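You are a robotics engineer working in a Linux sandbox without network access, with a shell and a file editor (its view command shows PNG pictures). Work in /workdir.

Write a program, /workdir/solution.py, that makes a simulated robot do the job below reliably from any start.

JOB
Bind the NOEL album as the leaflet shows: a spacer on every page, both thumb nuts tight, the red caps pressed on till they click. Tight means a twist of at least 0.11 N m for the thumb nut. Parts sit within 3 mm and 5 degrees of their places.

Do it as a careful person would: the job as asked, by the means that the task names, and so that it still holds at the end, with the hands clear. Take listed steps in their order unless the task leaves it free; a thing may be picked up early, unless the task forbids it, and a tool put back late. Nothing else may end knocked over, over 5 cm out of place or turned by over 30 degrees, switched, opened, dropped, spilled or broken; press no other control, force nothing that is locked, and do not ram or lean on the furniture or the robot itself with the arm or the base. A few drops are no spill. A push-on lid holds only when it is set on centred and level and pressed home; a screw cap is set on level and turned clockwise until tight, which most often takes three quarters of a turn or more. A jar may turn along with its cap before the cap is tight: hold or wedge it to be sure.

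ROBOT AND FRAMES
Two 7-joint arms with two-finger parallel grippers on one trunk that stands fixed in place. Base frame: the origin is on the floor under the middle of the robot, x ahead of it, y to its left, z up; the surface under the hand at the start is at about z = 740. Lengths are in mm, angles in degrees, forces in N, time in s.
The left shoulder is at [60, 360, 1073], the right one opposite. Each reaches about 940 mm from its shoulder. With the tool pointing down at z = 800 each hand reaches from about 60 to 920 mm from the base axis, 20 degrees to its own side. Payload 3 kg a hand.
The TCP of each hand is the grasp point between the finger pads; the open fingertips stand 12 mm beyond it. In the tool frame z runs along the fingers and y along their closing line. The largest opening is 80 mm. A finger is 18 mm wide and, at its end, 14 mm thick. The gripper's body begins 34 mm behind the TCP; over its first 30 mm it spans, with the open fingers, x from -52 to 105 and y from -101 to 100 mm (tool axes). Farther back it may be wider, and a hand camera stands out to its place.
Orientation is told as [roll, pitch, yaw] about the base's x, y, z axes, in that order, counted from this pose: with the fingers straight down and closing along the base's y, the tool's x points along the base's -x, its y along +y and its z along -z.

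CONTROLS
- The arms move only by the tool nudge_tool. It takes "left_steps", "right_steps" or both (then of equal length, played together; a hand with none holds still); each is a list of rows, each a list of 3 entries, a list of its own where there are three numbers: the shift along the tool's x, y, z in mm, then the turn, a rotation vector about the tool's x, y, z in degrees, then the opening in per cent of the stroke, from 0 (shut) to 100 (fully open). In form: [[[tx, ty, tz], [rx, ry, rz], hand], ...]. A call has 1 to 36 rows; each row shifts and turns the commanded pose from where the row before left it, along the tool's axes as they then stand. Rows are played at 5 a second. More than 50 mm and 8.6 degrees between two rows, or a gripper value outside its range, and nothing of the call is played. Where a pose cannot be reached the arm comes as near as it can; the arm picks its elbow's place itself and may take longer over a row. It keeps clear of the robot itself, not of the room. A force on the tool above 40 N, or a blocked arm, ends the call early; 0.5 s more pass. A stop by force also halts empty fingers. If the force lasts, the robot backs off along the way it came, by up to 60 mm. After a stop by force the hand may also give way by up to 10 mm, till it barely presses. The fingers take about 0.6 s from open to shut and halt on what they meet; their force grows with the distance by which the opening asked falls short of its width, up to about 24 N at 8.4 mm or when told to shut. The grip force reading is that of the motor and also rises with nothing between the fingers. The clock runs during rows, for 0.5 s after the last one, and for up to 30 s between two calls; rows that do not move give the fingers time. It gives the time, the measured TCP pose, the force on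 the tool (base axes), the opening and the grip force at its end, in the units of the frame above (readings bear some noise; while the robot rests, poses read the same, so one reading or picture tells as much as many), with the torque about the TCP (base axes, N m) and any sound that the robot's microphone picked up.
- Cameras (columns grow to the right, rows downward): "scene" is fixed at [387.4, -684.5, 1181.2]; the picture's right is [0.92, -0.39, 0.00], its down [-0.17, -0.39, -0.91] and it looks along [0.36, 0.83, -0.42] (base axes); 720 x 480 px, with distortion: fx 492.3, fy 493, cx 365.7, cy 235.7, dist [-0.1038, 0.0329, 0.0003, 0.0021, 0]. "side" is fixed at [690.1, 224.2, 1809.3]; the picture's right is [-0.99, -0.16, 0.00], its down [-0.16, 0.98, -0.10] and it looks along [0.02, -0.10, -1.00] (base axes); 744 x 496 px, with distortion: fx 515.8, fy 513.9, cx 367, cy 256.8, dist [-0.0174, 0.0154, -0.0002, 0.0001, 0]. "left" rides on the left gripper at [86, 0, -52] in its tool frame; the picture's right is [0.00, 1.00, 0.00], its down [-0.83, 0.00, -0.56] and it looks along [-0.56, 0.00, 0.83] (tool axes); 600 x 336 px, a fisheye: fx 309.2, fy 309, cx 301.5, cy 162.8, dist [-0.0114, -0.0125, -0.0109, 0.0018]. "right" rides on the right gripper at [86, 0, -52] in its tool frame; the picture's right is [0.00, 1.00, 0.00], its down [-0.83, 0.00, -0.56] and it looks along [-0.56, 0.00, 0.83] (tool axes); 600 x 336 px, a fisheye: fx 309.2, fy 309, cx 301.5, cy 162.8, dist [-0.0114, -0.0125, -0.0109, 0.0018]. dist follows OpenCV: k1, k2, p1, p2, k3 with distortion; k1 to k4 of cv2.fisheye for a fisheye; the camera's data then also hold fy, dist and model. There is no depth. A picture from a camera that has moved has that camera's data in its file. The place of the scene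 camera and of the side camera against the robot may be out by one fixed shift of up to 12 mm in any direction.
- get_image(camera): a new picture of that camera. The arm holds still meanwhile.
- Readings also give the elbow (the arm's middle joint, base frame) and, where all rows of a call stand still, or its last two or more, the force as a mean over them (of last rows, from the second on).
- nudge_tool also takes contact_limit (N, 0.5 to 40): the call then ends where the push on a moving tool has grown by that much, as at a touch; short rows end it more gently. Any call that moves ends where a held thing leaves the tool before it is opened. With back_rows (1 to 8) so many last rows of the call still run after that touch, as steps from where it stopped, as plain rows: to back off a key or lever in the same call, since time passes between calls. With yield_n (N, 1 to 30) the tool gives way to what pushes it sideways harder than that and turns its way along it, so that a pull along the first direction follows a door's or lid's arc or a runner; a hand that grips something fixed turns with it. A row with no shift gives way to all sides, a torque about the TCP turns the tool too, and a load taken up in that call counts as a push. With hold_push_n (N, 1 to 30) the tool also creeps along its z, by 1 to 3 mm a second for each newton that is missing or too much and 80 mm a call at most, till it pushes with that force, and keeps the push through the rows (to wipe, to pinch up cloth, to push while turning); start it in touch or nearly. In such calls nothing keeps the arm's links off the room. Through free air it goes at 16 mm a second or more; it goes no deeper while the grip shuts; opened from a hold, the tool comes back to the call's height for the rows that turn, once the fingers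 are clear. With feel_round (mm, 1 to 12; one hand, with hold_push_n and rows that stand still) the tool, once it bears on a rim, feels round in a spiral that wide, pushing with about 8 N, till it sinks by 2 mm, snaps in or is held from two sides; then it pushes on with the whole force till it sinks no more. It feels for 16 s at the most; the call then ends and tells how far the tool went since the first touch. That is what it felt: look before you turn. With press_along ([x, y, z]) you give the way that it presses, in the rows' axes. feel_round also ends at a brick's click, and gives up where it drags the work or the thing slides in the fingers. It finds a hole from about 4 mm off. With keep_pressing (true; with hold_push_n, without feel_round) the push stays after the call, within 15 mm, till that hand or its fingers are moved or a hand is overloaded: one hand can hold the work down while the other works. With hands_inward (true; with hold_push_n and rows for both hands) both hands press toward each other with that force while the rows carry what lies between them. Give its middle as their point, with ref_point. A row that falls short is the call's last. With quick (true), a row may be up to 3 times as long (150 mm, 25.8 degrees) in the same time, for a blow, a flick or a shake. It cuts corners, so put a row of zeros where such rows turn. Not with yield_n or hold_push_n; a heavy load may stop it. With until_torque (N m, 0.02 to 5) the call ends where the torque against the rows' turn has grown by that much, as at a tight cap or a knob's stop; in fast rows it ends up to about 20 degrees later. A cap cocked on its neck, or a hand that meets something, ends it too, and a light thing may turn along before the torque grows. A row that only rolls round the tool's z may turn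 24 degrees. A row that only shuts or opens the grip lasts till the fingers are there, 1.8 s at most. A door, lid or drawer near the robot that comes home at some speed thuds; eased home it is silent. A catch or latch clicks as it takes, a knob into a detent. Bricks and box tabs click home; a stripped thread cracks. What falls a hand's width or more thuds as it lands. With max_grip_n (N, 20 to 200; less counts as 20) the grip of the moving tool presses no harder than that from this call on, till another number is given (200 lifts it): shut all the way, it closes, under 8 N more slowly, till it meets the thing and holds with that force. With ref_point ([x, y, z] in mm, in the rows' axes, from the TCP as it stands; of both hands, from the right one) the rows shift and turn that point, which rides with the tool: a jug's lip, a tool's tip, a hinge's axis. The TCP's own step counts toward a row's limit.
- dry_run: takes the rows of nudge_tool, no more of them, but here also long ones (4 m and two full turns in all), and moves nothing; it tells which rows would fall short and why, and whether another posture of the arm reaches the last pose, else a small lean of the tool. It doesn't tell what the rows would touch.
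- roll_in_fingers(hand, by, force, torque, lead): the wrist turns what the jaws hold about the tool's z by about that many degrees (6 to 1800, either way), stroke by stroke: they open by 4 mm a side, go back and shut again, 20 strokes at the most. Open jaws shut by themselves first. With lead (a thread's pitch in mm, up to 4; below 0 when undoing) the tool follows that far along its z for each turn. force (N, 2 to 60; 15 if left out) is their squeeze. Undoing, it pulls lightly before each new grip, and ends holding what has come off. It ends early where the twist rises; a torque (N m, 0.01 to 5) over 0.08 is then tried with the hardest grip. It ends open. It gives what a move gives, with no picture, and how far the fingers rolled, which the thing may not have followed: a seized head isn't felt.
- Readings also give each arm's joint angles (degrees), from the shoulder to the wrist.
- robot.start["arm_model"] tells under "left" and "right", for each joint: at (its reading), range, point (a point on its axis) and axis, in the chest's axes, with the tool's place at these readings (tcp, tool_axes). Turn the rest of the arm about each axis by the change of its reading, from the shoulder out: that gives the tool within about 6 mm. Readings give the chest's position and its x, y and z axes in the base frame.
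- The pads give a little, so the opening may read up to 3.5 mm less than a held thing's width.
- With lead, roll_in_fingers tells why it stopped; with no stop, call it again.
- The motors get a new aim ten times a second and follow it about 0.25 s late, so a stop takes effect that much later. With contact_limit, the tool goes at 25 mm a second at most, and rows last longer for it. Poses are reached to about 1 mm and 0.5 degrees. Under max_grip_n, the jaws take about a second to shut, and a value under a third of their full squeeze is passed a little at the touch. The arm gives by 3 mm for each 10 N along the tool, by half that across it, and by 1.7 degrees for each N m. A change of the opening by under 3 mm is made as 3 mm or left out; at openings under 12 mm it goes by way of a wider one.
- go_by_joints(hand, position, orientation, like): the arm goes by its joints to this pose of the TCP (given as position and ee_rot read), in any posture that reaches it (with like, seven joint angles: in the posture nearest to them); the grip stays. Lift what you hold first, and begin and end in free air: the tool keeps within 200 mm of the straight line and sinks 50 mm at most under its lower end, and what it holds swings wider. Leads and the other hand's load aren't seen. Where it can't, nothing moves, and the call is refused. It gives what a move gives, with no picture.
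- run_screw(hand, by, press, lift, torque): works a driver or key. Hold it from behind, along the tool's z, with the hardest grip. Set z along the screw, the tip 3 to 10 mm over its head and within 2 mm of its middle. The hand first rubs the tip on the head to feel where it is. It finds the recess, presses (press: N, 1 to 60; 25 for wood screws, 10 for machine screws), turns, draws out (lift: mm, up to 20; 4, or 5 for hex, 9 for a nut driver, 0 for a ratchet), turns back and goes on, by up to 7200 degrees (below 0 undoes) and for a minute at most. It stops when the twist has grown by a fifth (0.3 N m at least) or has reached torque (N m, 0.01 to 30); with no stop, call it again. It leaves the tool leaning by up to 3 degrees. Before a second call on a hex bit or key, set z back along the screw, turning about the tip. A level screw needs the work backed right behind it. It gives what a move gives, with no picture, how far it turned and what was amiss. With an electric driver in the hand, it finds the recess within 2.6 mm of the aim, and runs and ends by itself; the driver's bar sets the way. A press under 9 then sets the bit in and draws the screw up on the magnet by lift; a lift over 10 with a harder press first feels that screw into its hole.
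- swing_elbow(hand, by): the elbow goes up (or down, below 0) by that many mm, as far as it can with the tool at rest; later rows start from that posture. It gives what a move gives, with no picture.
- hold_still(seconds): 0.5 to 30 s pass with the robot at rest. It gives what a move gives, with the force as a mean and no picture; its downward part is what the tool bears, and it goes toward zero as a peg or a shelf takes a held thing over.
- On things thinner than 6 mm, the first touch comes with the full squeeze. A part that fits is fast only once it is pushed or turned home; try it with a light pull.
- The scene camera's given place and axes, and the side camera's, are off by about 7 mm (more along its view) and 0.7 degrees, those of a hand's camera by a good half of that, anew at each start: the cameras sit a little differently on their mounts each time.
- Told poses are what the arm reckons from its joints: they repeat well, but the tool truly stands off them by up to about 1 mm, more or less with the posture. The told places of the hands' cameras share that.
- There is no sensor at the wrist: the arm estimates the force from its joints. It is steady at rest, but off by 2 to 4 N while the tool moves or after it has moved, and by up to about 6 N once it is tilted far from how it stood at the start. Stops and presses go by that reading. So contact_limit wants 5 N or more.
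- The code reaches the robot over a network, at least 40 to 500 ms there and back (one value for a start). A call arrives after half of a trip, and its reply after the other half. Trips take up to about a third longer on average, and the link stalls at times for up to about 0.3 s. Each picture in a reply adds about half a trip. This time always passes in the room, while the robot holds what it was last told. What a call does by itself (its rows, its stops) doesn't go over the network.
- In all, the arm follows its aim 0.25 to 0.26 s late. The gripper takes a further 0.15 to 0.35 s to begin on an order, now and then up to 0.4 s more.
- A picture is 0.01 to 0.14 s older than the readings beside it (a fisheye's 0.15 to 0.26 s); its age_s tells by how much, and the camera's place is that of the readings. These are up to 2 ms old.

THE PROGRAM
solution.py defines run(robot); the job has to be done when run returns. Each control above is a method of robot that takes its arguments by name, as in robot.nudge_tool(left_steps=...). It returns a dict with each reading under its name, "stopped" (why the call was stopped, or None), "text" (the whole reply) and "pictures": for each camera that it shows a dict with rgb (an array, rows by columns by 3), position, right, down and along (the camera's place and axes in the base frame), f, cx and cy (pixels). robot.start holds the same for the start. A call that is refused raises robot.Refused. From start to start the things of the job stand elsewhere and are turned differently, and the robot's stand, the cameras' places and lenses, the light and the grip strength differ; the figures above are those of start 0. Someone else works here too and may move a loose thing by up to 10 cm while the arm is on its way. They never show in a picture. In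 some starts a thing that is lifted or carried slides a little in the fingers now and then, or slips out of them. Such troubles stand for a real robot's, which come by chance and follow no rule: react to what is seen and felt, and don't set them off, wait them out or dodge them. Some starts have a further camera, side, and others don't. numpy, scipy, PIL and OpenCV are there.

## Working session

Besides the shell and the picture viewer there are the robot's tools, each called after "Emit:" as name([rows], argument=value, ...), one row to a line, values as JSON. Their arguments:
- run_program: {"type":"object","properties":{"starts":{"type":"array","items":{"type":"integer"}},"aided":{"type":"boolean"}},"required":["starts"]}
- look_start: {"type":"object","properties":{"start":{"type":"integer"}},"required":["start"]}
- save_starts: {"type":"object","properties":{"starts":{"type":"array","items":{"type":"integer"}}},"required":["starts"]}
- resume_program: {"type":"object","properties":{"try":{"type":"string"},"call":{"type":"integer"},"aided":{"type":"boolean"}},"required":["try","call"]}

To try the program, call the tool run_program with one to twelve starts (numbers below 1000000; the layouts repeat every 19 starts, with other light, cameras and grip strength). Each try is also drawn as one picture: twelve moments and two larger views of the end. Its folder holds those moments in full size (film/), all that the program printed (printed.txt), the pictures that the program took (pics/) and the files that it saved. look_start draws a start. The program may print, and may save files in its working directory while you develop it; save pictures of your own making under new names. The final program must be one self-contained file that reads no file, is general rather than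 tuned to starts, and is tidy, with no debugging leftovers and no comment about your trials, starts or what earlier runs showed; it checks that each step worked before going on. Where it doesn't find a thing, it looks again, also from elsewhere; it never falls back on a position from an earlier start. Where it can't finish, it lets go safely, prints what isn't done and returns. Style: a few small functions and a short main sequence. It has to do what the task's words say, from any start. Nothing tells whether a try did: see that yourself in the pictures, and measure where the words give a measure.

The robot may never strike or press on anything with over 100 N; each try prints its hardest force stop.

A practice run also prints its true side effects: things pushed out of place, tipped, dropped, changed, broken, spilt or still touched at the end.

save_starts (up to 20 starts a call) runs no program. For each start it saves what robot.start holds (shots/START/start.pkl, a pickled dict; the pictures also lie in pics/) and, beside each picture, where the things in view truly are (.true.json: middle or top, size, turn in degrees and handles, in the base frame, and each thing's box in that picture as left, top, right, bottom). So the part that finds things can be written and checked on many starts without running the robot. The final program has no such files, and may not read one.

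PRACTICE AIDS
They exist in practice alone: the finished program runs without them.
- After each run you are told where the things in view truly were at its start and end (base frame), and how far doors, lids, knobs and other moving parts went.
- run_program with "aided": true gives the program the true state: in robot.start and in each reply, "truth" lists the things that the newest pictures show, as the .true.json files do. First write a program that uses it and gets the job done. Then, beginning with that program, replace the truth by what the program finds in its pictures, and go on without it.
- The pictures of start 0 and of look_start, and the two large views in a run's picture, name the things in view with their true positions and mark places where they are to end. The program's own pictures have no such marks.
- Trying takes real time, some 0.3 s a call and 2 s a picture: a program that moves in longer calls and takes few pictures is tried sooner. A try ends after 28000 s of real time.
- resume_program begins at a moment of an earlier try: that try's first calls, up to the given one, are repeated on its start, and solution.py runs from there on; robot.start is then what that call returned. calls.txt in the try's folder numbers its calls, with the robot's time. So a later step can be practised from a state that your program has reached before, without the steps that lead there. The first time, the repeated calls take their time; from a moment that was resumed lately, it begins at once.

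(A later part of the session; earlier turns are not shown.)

Emit:
run_program(starts=[149,150,151,152,153,154,155,156,157,158])

```text
start 149: the program ran to its end; ended at 1150 s after 588 calls; force stops 0; side effects: none; picture: runs/047_start149/film.png
truly, at the start (base frame, mm): album page middle [840.0, 320.0, 756.0], turned -90.0 degrees; spacer strip middle [680.0, 125.0, 755.0], turned -90.0 degrees; album page middle [840.0, -240.0, 756.0], turned -90.0 degrees; spacer strip middle [680.0, 65.0, 755.0], turned -90.0 degrees; album page middle [750.0, 305.0, 756.0], turned -90.0 degrees; spacer strip middle [680.0, 5.0, 755.0], turned -90.0 degrees; album page middle [750.0, -225.0, 756.0], turned -90.0 degrees; spacer strip middle [680.0, -55.0, 755.0], turned -90.0 degrees; plaid front cover middle [655.0, 285.0, 758.0], turned -90.0 degrees; label plate middle [655.0, -170.0, 754.0], turned -90.0 degrees; thumb nut middle [602.0, -378.0, 752.0], turned -31.0 degrees; brad cap middle [696.0, -152.0, 750.0], turned 20.0 degrees; thumb nut middle [730.0, -129.0, 752.0], turned -91.0 degrees; brad cap middle [740.0, -90.0, 750.0], turned -137.0 degrees; project board middle [750.0, 35.0, 746.0], turned -90.0 degrees; album back cover middle [810.0, 35.0, 765.0], turned -90.0 degrees
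truly, at the end (base frame, mm): album page middle [807.0, 40.0, 752.0], turned -89.0 degrees; spacer strip middle [806.0, 142.0, 753.0], turned -89.0 degrees; album page middle [806.0, 56.0, 759.0], turned -90.0 degrees; spacer strip middle [805.0, 142.0, 760.0], turned -90.0 degrees; album page middle [806.0, 72.0, 765.0], turned -90.0 degrees; spacer strip middle [806.0, 142.0, 766.0], turned -90.0 degrees; album page middle [806.0, 88.0, 771.0], turned -89.0 degrees; spacer strip middle [806.0, 141.0, 773.0], turned -90.0 degrees; plaid front cover middle [806.0, 103.0, 780.0], turned -90.0 degrees; label plate middle [806.0, 89.0, 779.0], turned -90.0 degrees; thumb nut middle [827.0, 142.0, 784.0], turned 50.0 degrees; brad cap middle [806.0, 67.0, 785.0], turned 110.0 degrees; thumb nut middle [785.0, 141.0, 784.0], turned 44.0 degrees; brad cap middle [806.0, 109.0, 785.0], turned 163.0 degrees; tea towel middle [922.0, -545.0, 761.0], its own corners [[1003.0, -654.0, 748.0], [925.0, -631.0, 748.0], [803.0, -463.0, 741.0], [987.0, -578.0, 773.0]], 20% lying open
The album is bound.

start 150: the program ran to its end; ended at 1190 s after 612 calls; force stops 0; side effects: none; picture: runs/047_start150/film.png
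truly, at the start (base frame, mm): album page middle [840.0, 320.0, 756.0], turned -90.0 degrees; spacer strip middle [680.0, 125.0, 755.0], turned -90.0 degrees; album page middle [840.0, -240.0, 756.0], turned -90.0 degrees; spacer strip middle [680.0, 65.0, 755.0], turned -90.0 degrees; album page middle [750.0, 305.0, 756.0], turned -90.0 degrees; spacer strip middle [680.0, 5.0, 755.0], turned -90.0 degrees; album page middle [750.0, -225.0, 756.0], turned -90.0 degrees; spacer strip middle [680.0, -55.0, 755.0], turned -90.0 degrees; plaid front cover middle [655.0, 285.0, 758.0], turned -90.0 degrees; label plate middle [655.0, -170.0, 754.0], turned -90.0 degrees; thumb nut middle [762.0, -354.0, 752.0], turned -162.0 degrees; brad cap middle [742.0, -72.0, 750.0], turned 96.0 degrees; thumb nut middle [703.0, -104.0, 752.0], turned 84.0 degrees; brad cap middle [717.0, -412.0, 744.0], turned 83.0 degrees; project board middle [750.0, 35.0, 746.0], turned -90.0 degrees; album back cover middle [810.0, 35.0, 765.0], turned -90.0 degrees
truly, at the end (base frame, mm): album page middle [807.0, 37.0, 752.0], turned -90.0 degrees; spacer strip middle [807.0, 139.0, 753.0], turned -90.0 degrees; album page middle [807.0, 53.0, 759.0], turned -90.0 degrees; spacer strip middle [806.0, 139.0, 760.0], turned -90.0 degrees; album page middle [807.0, 69.0, 765.0], turned -91.0 degrees; spacer strip middle [807.0, 139.0, 766.0], turned -91.0 degrees; album page middle [807.0, 85.0, 771.0], turned -91.0 degrees; spacer strip middle [807.0, 139.0, 773.0], turned -91.0 degrees; plaid front cover middle [807.0, 101.0, 780.0], turned -91.0 degrees; label plate middle [807.0, 87.0, 779.0], turned -91.0 degrees; thumb nut middle [786.0, 139.0, 784.0], turned -51.0 degrees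; brad cap middle [806.0, 65.0, 785.0], turned 26.0 degrees; thumb nut middle [828.0, 139.0, 784.0], turned 152.0 degrees; brad cap middle [807.0, 107.0, 785.0], turned 22.0 degrees; tea towel middle [922.0, -545.0, 761.0], its own corners [[1003.0, -654.0, 748.0], [925.0, -631.0, 748.0], [803.0, -463.0, 741.0], [987.0, -578.0, 773.0]], 20% lying open
The album is bound.

start 151: the program ran to its end; ended at 1196 s after 673 calls; force stops 0; side effects: none; picture: runs/047_start151/film.png
truly, at the start (base frame, mm): album page middle [840.0, 420.0, 756.0], turned -90.0 degrees; spacer strip middle [680.0, 225.0, 755.0], turned -90.0 degrees; album page middle [840.0, -140.0, 756.0], turned -90.0 degrees; spacer strip middle [680.0, 165.0, 755.0], turned -90.0 degrees; album page middle [750.0, 405.0, 756.0], turned -90.0 degrees; spacer strip middle [680.0, 105.0, 755.0], turned -90.0 degrees; album page middle [750.0, -125.0, 756.0], turned -90.0 degrees; spacer strip middle [680.0, 45.0, 755.0], turned -90.0 degrees; plaid front cover middle [655.0, 385.0, 758.0], turned -90.0 degrees; label plate middle [655.0, -70.0, 754.0], turned -90.0 degrees; thumb nut middle [699.0, -246.0, 752.0], turned -110.0 degrees; brad cap middle [668.0, -312.0, 744.0], turned 156.0 degrees; thumb nut middle [583.0, -290.0, 746.0], turned -68.0 degrees; brad cap middle [660.0, -238.0, 750.0], turned 28.0 degrees; project board middle [750.0, 135.0, 746.0], turned -90.0 degrees; album back cover middle [810.0, 135.0, 765.0], turned -90.0 degrees
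truly, at the end (base frame, mm): album page middle [809.0, 137.0, 752.0], turned -90.0 degrees; spacer strip middle [809.0, 239.0, 753.0], turned -90.0 degrees; album page middle [809.0, 153.0, 759.0], turned -89.0 degrees; spacer strip middle [809.0, 239.0, 760.0], turned -89.0 degrees; album page middle [808.0, 169.0, 765.0], turned -90.0 degrees; spacer strip middle [808.0, 239.0, 766.0], turned -89.0 degrees; album page middle [808.0, 185.0, 771.0], turned -90.0 degrees; spacer strip middle [808.0, 239.0, 773.0], turned -90.0 degrees; plaid front cover middle [807.0, 200.0, 780.0], turned -90.0 degrees; label plate middle [807.0, 185.0, 779.0], turned -90.0 degrees; thumb nut middle [787.0, 238.0, 784.0], turned 127.0 degrees; brad cap middle [807.0, 206.0, 785.0], turned 90.0 degrees; thumb nut middle [829.0, 238.0, 784.0], turned 174.0 degrees; brad cap middle [807.0, 164.0, 785.0], turned -32.0 degrees; tea towel middle [922.0, -445.0, 761.0], its own corners [[1003.0, -554.0, 748.0], [925.0, -531.0, 748.0], [803.0, -363.0, 741.0], [987.0, -478.0, 773.0]], 20% lying open; project board middle [748.0, 135.0, 746.0], turned -90.0 degrees
The album is bound.

start 152: the program ran to its end; ended at 1230 s after 659 calls; force stops 0; side effects: none; picture: runs/047_start152/film.png
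truly, at the start (base frame, mm): album page middle [840.0, 420.0, 756.0], turned -90.0 degrees; spacer strip middle [680.0, 225.0, 755.0], turned -90.0 degrees; album page middle [840.0, -140.0, 756.0], turned -90.0 degrees; spacer strip middle [680.0, 165.0, 755.0], turned -90.0 degrees; album page middle [750.0, 405.0, 756.0], turned -90.0 degrees; spacer strip middle [680.0, 105.0, 755.0], turned -90.0 degrees; album page middle [750.0, -125.0, 756.0], turned -90.0 degrees; spacer strip middle [680.0, 45.0, 755.0], turned -90.0 degrees; plaid front cover middle [655.0, 385.0, 758.0], turned -90.0 degrees; label plate middle [655.0, -70.0, 754.0], turned -90.0 degrees; thumb nut middle [692.0, -297.0, 748.0], turned 28.0 degrees; brad cap middle [575.0, -187.0, 744.0], turned 163.0 degrees; thumb nut middle [579.0, -289.0, 746.0], turned -10.0 degrees; brad cap middle [724.0, -5.0, 750.0], turned -113.0 degrees; project board middle [750.0, 135.0, 746.0], turned -90.0 degrees; album back cover middle [810.0, 135.0, 765.0], turned -90.0 degrees
truly, at the end (base frame, mm): album page middle [817.0, 138.0, 752.0], turned -90.0 degrees; spacer strip middle [816.0, 240.0, 753.0], turned -90.0 degrees; album page middle [817.0, 154.0, 759.0], turned -89.0 degrees; spacer strip middle [817.0, 240.0, 760.0], turned -90.0 degrees; album page middle [816.0, 170.0, 765.0], turned -91.0 degrees; spacer strip middle [817.0, 241.0, 766.0], turned -90.0 degrees; album page middle [817.0, 186.0, 771.0], turned -91.0 degrees; spacer strip middle [817.0, 240.0, 773.0], turned -91.0 degrees; plaid front cover middle [816.0, 202.0, 780.0], turned -91.0 degrees; label plate middle [817.0, 186.0, 779.0], turned -91.0 degrees; thumb nut middle [796.0, 240.0, 784.0], turned 106.0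 degrees; brad cap middle [817.0, 208.0, 785.0], turned 114.0 degrees; thumb nut middle [838.0, 240.0, 784.0], turned 38.0 degrees; brad cap middle [816.0, 166.0, 785.0], turned -164.0 degrees; tea towel middle [922.0, -445.0, 761.0], its own corners [[1003.0, -554.0, 748.0], [925.0, -531.0, 748.0], [803.0, -363.0, 741.0], [987.0, -478.0, 773.0]], 20% lying open; project board middle [757.0, 136.0, 746.0], turned -90.0 degrees
Mishap: the spacer does not lie in its seat
The album is bound.

start 153: the program ran to its end; ended at 1364 s after 722 calls; force stops 0; side effects: none; picture: runs/047_start153/film.png
truly, at the start (base frame, mm): album page middle [840.0, 320.0, 756.0], turned -90.0 degrees; spacer strip middle [680.0, 125.0, 755.0], turned -90.0 degrees; album page middle [840.0, -240.0, 756.0], turned -90.0 degrees; spacer strip middle [680.0, 65.0, 755.0], turned -90.0 degrees; album page middle [750.0, 305.0, 756.0], turned -90.0 degrees; spacer strip middle [680.0, 5.0, 755.0], turned -90.0 degrees; album page middle [750.0, -225.0, 756.0], turned -90.0 degrees; spacer strip middle [680.0, -55.0, 755.0], turned -90.0 degrees; plaid front cover middle [655.0, 285.0, 758.0], turned -90.0 degrees; label plate middle [655.0, -170.0, 754.0], turned -90.0 degrees; thumb nut middle [687.0, -347.0, 752.0], turned 52.0 degrees; brad cap middle [593.0, -280.0, 744.0], turned 67.0 degrees; thumb nut middle [714.0, -90.0, 752.0], turned -164.0 degrees; brad cap middle [652.0, -369.0, 750.0], turned -147.0 degrees; project board middle [750.0, 35.0, 746.0], turned -90.0 degrees
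truly, at the end (base frame, mm): album page middle [808.0, 39.0, 752.0], turned -90.0 degrees; spacer strip middle [807.0, 141.0, 753.0], turned -90.0 degrees; album page middle [807.0, 55.0, 759.0], turned -90.0 degrees; spacer strip middle [807.0, 141.0, 760.0], turned -90.0 degrees; album page middle [807.0, 71.0, 765.0], turned -90.0 degrees; spacer strip middle [807.0, 141.0, 766.0], turned -91.0 degrees; album page middle [807.0, 86.0, 771.0], turned -90.0 degrees; spacer strip middle [807.0, 140.0, 773.0], turned -90.0 degrees; plaid front cover middle [806.0, 102.0, 780.0], turned -90.0 degrees; label plate middle [806.0, 87.0, 779.0], turned -90.0 degrees; thumb nut middle [786.0, 140.0, 784.0], turned 144.0 degrees; brad cap middle [806.0, 108.0, 785.0], turned -3.0 degrees; thumb nut middle [828.0, 141.0, 784.0], turned -97.0 degrees; brad cap middle [806.0, 66.0, 785.0], turned 143.0 degrees; tea towel middle [922.0, -545.0, 761.0], its own corners [[1002.0, -654.0, 748.0], [925.0, -631.0, 748.0], [803.0, -464.0, 741.0], [987.0, -578.0, 773.0]], 20% lying open
Mishap: stopped in row 5 (left hand): the held thing left the tool; the commanded pose is now the measured one
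Mishap: stopped in row 10 (left hand): the held thing left the tool; the commanded pose is now the measured one
The album is bound.

start 154: the program ran to its end; ended at 1176 s after 622 calls; force stops 0; side effects: none; picture: runs/047_start154/film.png
truly, at the start (base frame, mm): album page middle [840.0, 420.0, 756.0], turned -90.0 degrees; spacer strip middle [680.0, 225.0, 755.0], turned -90.0 degrees; album page middle [840.0, -140.0, 756.0], turned -90.0 degrees; spacer strip middle [680.0, 165.0, 755.0], turned -90.0 degrees; album page middle [750.0, 405.0, 756.0], turned -90.0 degrees; spacer strip middle [680.0, 105.0, 755.0], turned -90.0 degrees; album page middle [750.0, -125.0, 756.0], turned -90.0 degrees; spacer strip middle [680.0, 45.0, 755.0], turned -90.0 degrees; plaid front cover middle [655.0, 385.0, 758.0], turned -90.0 degrees; label plate middle [655.0, -70.0, 754.0], turned -90.0 degrees; thumb nut middle [588.0, -264.0, 746.0], turned -70.0 degrees; brad cap middle [654.0, -179.0, 750.0], turned -54.0 degrees; thumb nut middle [595.0, -309.0, 746.0], turned -139.0 degrees; brad cap middle [712.0, -252.0, 750.0], turned 81.0 degrees; project board middle [750.0, 135.0, 746.0], turned -90.0 degrees; tea towel middle [922.0, -445.0, 761.0], its own corners [[1003.0, -554.0, 748.0], [925.0, -531.0, 748.0], [803.0, -363.0, 741.0], [987.0, -478.0, 773.0]], 20% lying open
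truly, at the end (base frame, mm): album page middle [809.0, 137.0, 752.0], turned -90.0 degrees; spacer strip middle [809.0, 239.0, 753.0], turned -90.0 degrees; album page middle [809.0, 153.0, 759.0], turned -90.0 degrees; spacer strip middle [809.0, 239.0, 760.0], turned -90.0 degrees; album page middle [808.0, 169.0, 765.0], turned -90.0 degrees; spacer strip middle [809.0, 239.0, 766.0], turned -91.0 degrees; album page middle [808.0, 185.0, 771.0], turned -91.0 degrees; spacer strip middle [809.0, 238.0, 773.0], turned -91.0 degrees; plaid front cover middle [808.0, 200.0, 780.0], turned -91.0 degrees; label plate middle [808.0, 185.0, 779.0], turned -91.0 degrees; thumb nut middle [830.0, 239.0, 784.0], turned 20.0 degrees; brad cap middle [807.0, 164.0, 785.0], turned -115.0 degrees; thumb nut middle [788.0, 239.0, 784.0], turned -33.0 degrees; brad cap middle [808.0, 206.0, 785.0], turned 20.0 degrees; tea towel middle [922.0, -445.0, 761.0], its own corners [[1003.0, -554.0, 748.0], [925.0, -531.0, 748.0], [803.0, -363.0, 741.0], [987.0, -478.0, 773.0]], 20% lying open; project board middle [750.0, 135.0, 746.0], turned -90.0 degrees
The album is bound.

start 155: the program ran to its end; ended at 1197 s after 632 calls; force stops 0; side effects: none; picture: runs/047_start155/film.png
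truly, at the start (base frame, mm): album page middle [840.0, 420.0, 756.0], turned -90.0 degrees; spacer strip middle [680.0, 225.0, 755.0], turned -90.0 degrees; album page middle [840.0, -140.0, 756.0], turned -90.0 degrees; spacer strip middle [680.0, 165.0, 755.0], turned -90.0 degrees; album page middle [750.0, 405.0, 756.0], turned -90.0 degrees; spacer strip middle [680.0, 105.0, 755.0], turned -90.0 degrees; album page middle [750.0, -125.0, 756.0], turned -90.0 degrees; spacer strip middle [680.0, 45.0, 755.0], turned -90.0 degrees; plaid front cover middle [655.0, 385.0, 758.0], turned -90.0 degrees; label plate middle [655.0, -70.0, 754.0], turned -90.0 degrees; thumb nut middle [779.0, -4.0, 752.0], turned -167.0 degrees; brad cap middle [702.0, -226.0, 750.0], turned 0.0 degrees; thumb nut middle [636.0, -299.0, 746.0], turned 19.0 degrees; brad cap middle [583.0, -303.0, 744.0], turned -29.0 degrees; project board middle [750.0, 135.0, 746.0], turned -90.0 degrees; album back cover middle [810.0, 135.0, 765.0], turned -90.0 degrees
truly, at the end (base frame, mm): album page middle [809.0, 139.0, 752.0], turned -90.0 degrees; spacer strip middle [809.0, 241.0, 753.0], turned -90.0 degrees; album page middle [809.0, 155.0, 759.0], turned -90.0 degrees; spacer strip middle [809.0, 241.0, 760.0], turned -91.0 degrees; album page middle [809.0, 171.0, 765.0], turned -91.0 degrees; spacer strip middle [809.0, 241.0, 766.0], turned -91.0 degrees; album page middle [809.0, 187.0, 771.0], turned -91.0 degrees; spacer strip middle [810.0, 240.0, 773.0], turned -91.0 degrees; plaid front cover middle [809.0, 202.0, 780.0], turned -91.0 degrees; label plate middle [809.0, 188.0, 779.0], turned -90.0 degrees; thumb nut middle [788.0, 240.0, 784.0], turned -85.0 degrees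; brad cap middle [809.0, 166.0, 785.0], turned -63.0 degrees; thumb nut middle [830.0, 241.0, 784.0], turned 115.0 degrees; brad cap middle [809.0, 208.0, 785.0], turned -90.0 degrees; tea towel middle [922.0, -445.0, 761.0], its own corners [[1003.0, -554.0, 748.0], [925.0, -531.0, 748.0], [803.0, -363.0, 741.0], [987.0, -478.0, 773.0]], 20% lying open; project board middle [750.0, 136.0, 746.0], turned -90.0 degrees
The album is bound.

start 156: the program ran to its end; ended at 1291 s after 623 calls; force stops 0; side effects: none; picture: runs/047_start156/film.png
truly, at the start (base frame, mm): album page middle [840.0, 320.0, 756.0], turned -90.0 degrees; spacer strip middle [680.0, 125.0, 755.0], turned -90.0 degrees; album page middle [840.0, -240.0, 756.0], turned -90.0 degrees; spacer strip middle [680.0, 65.0, 755.0], turned -90.0 degrees; album page middle [750.0, 305.0, 756.0], turned -90.0 degrees; spacer strip middle [680.0, 5.0, 755.0], turned -90.0 degrees; album page middle [750.0, -225.0, 756.0], turned -90.0 degrees; spacer strip middle [680.0, -55.0, 755.0], turned -90.0 degrees; plaid front cover middle [655.0, 285.0, 758.0], turned -90.0 degrees; label plate middle [655.0, -170.0, 754.0], turned -90.0 degrees; thumb nut middle [575.0, -388.0, 746.0], turned -69.0 degrees; brad cap middle [755.0, -320.0, 750.0], turned 127.0 degrees; thumb nut middle [714.0, -345.0, 752.0], turned -120.0 degrees; brad cap middle [659.0, -340.0, 750.0], turned 124.0 degrees; project board middle [750.0, 35.0, 746.0], turned -90.0 degrees; album back cover middle [810.0, 35.0, 765.0], turned -90.0 degrees
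truly, at the end (base frame, mm): album page middle [808.0, 38.0, 752.0], turned -90.0 degrees; spacer strip middle [807.0, 140.0, 753.0], turned -90.0 degrees; album page middle [807.0, 54.0, 759.0], turned -90.0 degrees; spacer strip middle [807.0, 140.0, 760.0], turned -90.0 degrees; album page middle [807.0, 71.0, 765.0], turned -90.0 degrees; spacer strip middle [808.0, 141.0, 766.0], turned -90.0 degrees; album page middle [807.0, 87.0, 771.0], turned -90.0 degrees; spacer strip middle [807.0, 141.0, 773.0], turned -91.0 degrees; plaid front cover middle [807.0, 103.0, 780.0], turned -91.0 degrees; label plate middle [806.0, 88.0, 779.0], turned -90.0 degrees; thumb nut middle [828.0, 141.0, 784.0], turned -15.0 degrees; brad cap middle [807.0, 109.0, 785.0], turned 66.0 degrees; thumb nut middle [786.0, 141.0, 784.0], turned -54.0 degrees; brad cap middle [806.0, 67.0, 785.0], turned 53.0 degrees; tea towel middle [922.0, -545.0, 761.0], its own corners [[1003.0, -654.0, 748.0], [925.0, -631.0, 748.0], [803.0, -463.0, 741.0], [987.0, -578.0, 773.0]], 20% lying open
The album is bound.

start 157: the program ran to its end; ended at 1531 s after 727 calls; force stops 0; side effects: none; picture: runs/047_start157/film.png
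truly, at the start (base frame, mm): album page middle [840.0, 270.0, 756.0], turned -90.0 degrees; spacer strip middle [680.0, 75.0, 755.0], turned -90.0 degrees; album page middle [840.0, -290.0, 756.0], turned -90.0 degrees; spacer strip middle [680.0, 15.0, 755.0], turned -90.0 degrees; album page middle [750.0, 255.0, 756.0], turned -90.0 degrees; spacer strip middle [680.0, -45.0, 755.0], turned -90.0 degrees; album page middle [750.0, -275.0, 756.0], turned -90.0 degrees; spacer strip middle [680.0, -105.0, 755.0], turned -90.0 degrees; plaid front cover middle [655.0, 235.0, 758.0], turned -90.0 degrees; label plate middle [655.0, -220.0, 754.0], turned -90.0 degrees; thumb nut middle [575.0, -321.0, 746.0], turned -147.0 degrees; brad cap middle [737.0, -408.0, 750.0], turned 127.0 degrees; thumb nut middle [698.0, -383.0, 752.0], turned 36.0 degrees; brad cap middle [695.0, -202.0, 750.0], turned 145.0 degrees; project board middle [750.0, -15.0, 746.0], turned -90.0 degrees; album back cover middle [810.0, -15.0, 765.0], turned -90.0 degrees
truly, at the end (base frame, mm): album page middle [804.0, -8.0, 752.0], turned -90.0 degrees; spacer strip middle [804.0, 94.0, 753.0], turned -90.0 degrees; album page middle [804.0, 8.0, 759.0], turned -89.0 degrees; spacer strip middle [804.0, 94.0, 760.0], turned -90.0 degrees; album page middle [804.0, 24.0, 765.0], turned -90.0 degrees; spacer strip middle [804.0, 94.0, 766.0], turned -90.0 degrees; album page middle [804.0, 40.0, 771.0], turned -90.0 degrees; spacer strip middle [804.0, 94.0, 773.0], turned -91.0 degrees; plaid front cover middle [803.0, 56.0, 780.0], turned -91.0 degrees; label plate middle [802.0, 41.0, 779.0], turned -91.0 degrees; thumb nut middle [825.0, 94.0, 784.0], turned 30.0 degrees;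 brad cap middle [803.0, 62.0, 785.0], turned 47.0 degrees; thumb nut middle [783.0, 94.0, 784.0], turned -108.0 degrees; brad cap middle [802.0, 20.0, 785.0], turned 128.0 degrees; tea towel middle [922.0, -595.0, 761.0], its own corners [[1002.0, -704.0, 748.0], [925.0, -681.0, 748.0], [803.0, -514.0, 741.0], [987.0, -628.0, 773.0]], 20% lying open
Mishap: stopped in row 5 (left hand): the held thing left the tool; the commanded pose is now the measured one
The album is bound.

start 158: the program ran to its end; ended at 1336 s after 699 calls; force stops 0; side effects: none; picture: runs/047_start158/film.png
truly, at the start (base frame, mm): album page middle [840.0, 320.0, 756.0], turned -90.0 degrees; spacer strip middle [680.0, 125.0, 755.0], turned -90.0 degrees; album page middle [840.0, -240.0, 756.0], turned -90.0 degrees; spacer strip middle [680.0, 65.0, 755.0], turned -90.0 degrees; album page middle [750.0, 305.0, 756.0], turned -90.0 degrees; spacer strip middle [680.0, 5.0, 755.0], turned -90.0 degrees; album page middle [750.0, -225.0, 756.0], turned -90.0 degrees; spacer strip middle [680.0, -55.0, 755.0], turned -90.0 degrees; plaid front cover middle [655.0, 285.0, 758.0], turned -90.0 degrees; label plate middle [655.0, -170.0, 754.0], turned -90.0 degrees; thumb nut middle [576.0, -358.0, 746.0], turned 123.0 degrees; brad cap middle [745.0, -79.0, 750.0], turned -11.0 degrees; thumb nut middle [728.0, -413.0, 746.0], turned 103.0 degrees; brad cap middle [759.0, -124.0, 750.0], turned -3.0 degrees; project board middle [750.0, 35.0, 746.0], turned -90.0 degrees; album back cover middle [810.0, 35.0, 765.0], turned -90.0 degrees
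truly, at the end (base frame, mm): album page middle [808.0, 36.0, 752.0], turned -90.0 degrees; spacer strip middle [808.0, 138.0, 753.0], turned -90.0 degrees; album page middle [808.0, 53.0, 759.0], turned -90.0 degrees; spacer strip middle [808.0, 139.0, 760.0], turned -90.0 degrees; album page middle [808.0, 68.0, 765.0], turned -90.0 degrees; spacer strip middle [808.0, 138.0, 766.0], turned -91.0 degrees; album page middle [808.0, 84.0, 771.0], turned -91.0 degrees; spacer strip middle [808.0, 138.0, 773.0], turned -91.0 degrees; plaid front cover middle [808.0, 100.0, 780.0], turned -91.0 degrees; label plate middle [808.0, 85.0, 779.0], turned -91.0 degrees; thumb nut middle [829.0, 138.0, 784.0], turned -134.0 degrees; brad cap middle [807.0, 64.0, 785.0], turned -82.0 degrees; thumb nut middle [787.0, 138.0, 784.0], turned -123.0 degrees; brad cap middle [808.0, 106.0, 785.0], turned -69.0 degrees; tea towel middle [922.0, -545.0, 761.0], its own corners [[1003.0, -654.0, 748.0], [925.0, -631.0, 748.0], [803.0, -463.0, 741.0], [987.0, -578.0, 773.0]], 20% lying open
Mishap: stopped in row 7 (right hand): the held thing left the tool; the commanded pose is now the measured one
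Mishap: stopped in row 8 (left hand): the held thing left the tool; the commanded pose is now the measured one
The album is bound.
```

```bash
cd /workdir && cmp solution.py runs/047_start158/solution.py && echo "final in place" && python3 lint.py | tail -2 && grep -nE "open\(|pickle|truth|imwrite|\.save\(|^import|^from|print\(" solution.py; grep -ciE "start [0-9]|trial|earlier run" solution.py; cat runs/043_*/printed.txt runs/047_*/printed.txt | sed -E 's/row [0-9]+ \((left|right) hand\)/row/' | sort | uniq -c; python3 - <<'E'
from PIL import Image, ImageDraw
import glob
o=Image.new('RGB',(1800,1008))
for i,s in enumerate(range(149,159)):
    f=sorted(glob.glob(f'runs/047_start{s}/pics/*.png'))[-1]
    im=Image.open(f).convert('RGB').resize((450,252)); ImageDraw.Draw(im).text((5,5),str(s),fill='yellow')
    o.paste(im,((i%4)*450,(i//4)*252))
o.crop((0,0,1800,756)).save('v.png')
E
```

```text
final in place
over 130: 0 over 120: 22 max 125
[]
2:import contextlib
3:import copy
4:import functools
5:import itertools
6:from dataclasses import dataclass, replace
8:import cv2
9:import numpy as np
10:from scipy import ndimage, optimize
11:from scipy.spatial.transform import Rotation
1278:def footprint(part):
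1291:    rim, outward, spots = footprint(part)
1312:    rim, grips = footprint(part)[0], flat_grips(part, False, (0, 4.5, -4.5), [0]) if isinstance(part, Flat) else []
1626:        flats = [flat for flat in loose if flat not in bench.knobs + [part] and beside(footprint(flat)[0]).any()]
1680:                print("Mishap:", trouble)
1949:    print("Not done: " + ", ".join(name for name, *_ in steps) if steps else "The album is bound.")
0
      7 Mishap: stopped in row: the held thing left the tool; the commanded pose is now the measured one
      1 Mishap: the cap did not come up with the fingers
      1 Mishap: the cap slid in the fingers
      1 Mishap: the spacer did not come up with the fingers
      2 Mishap: the spacer does not lie in its seat
     20 The album is bound.
```

View /workdir/v.png

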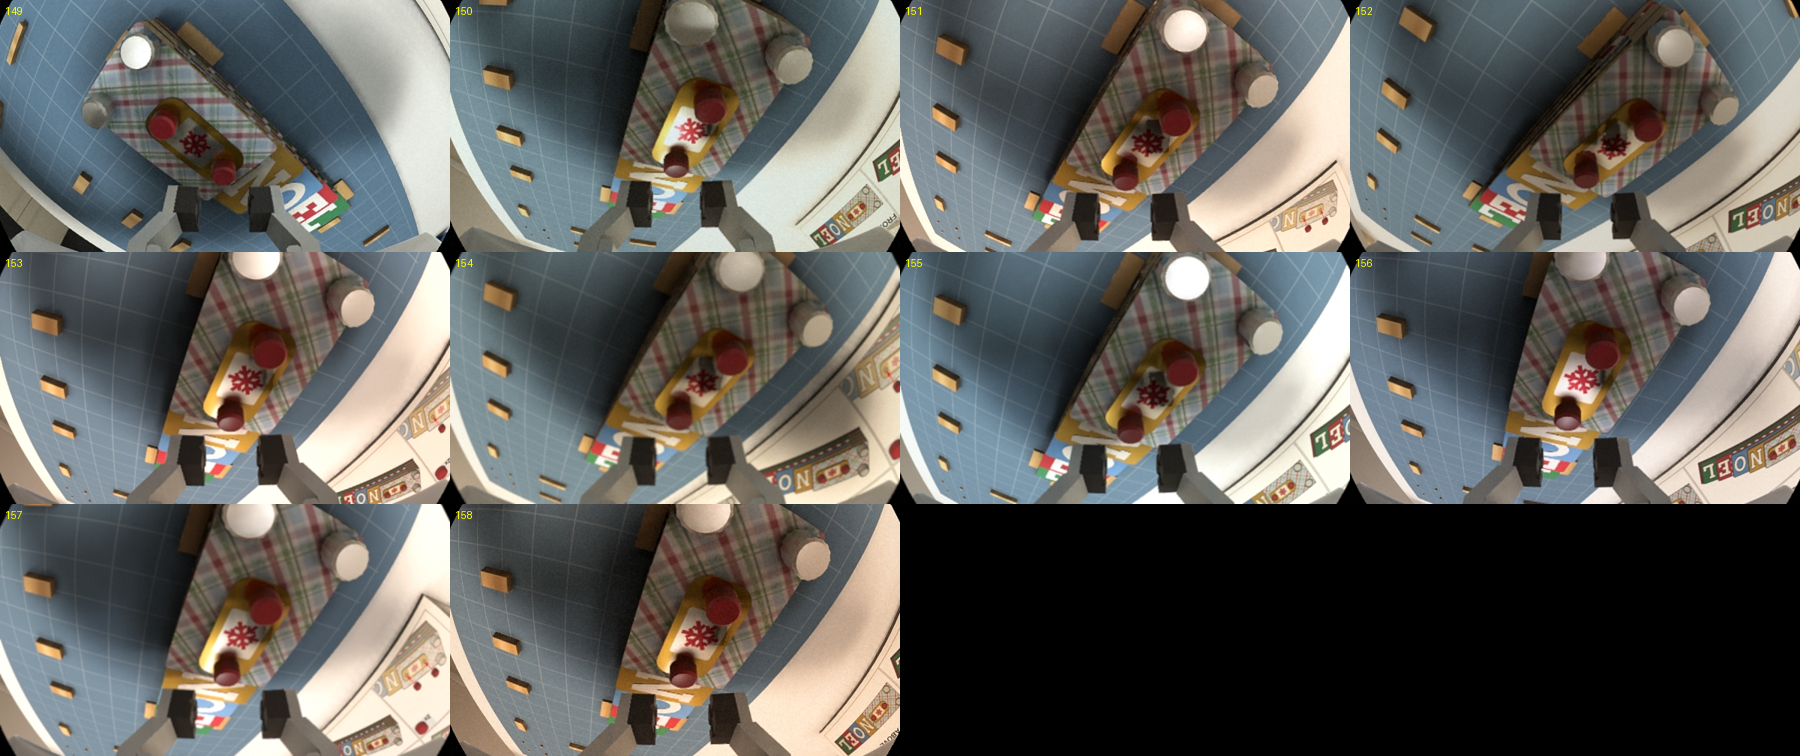

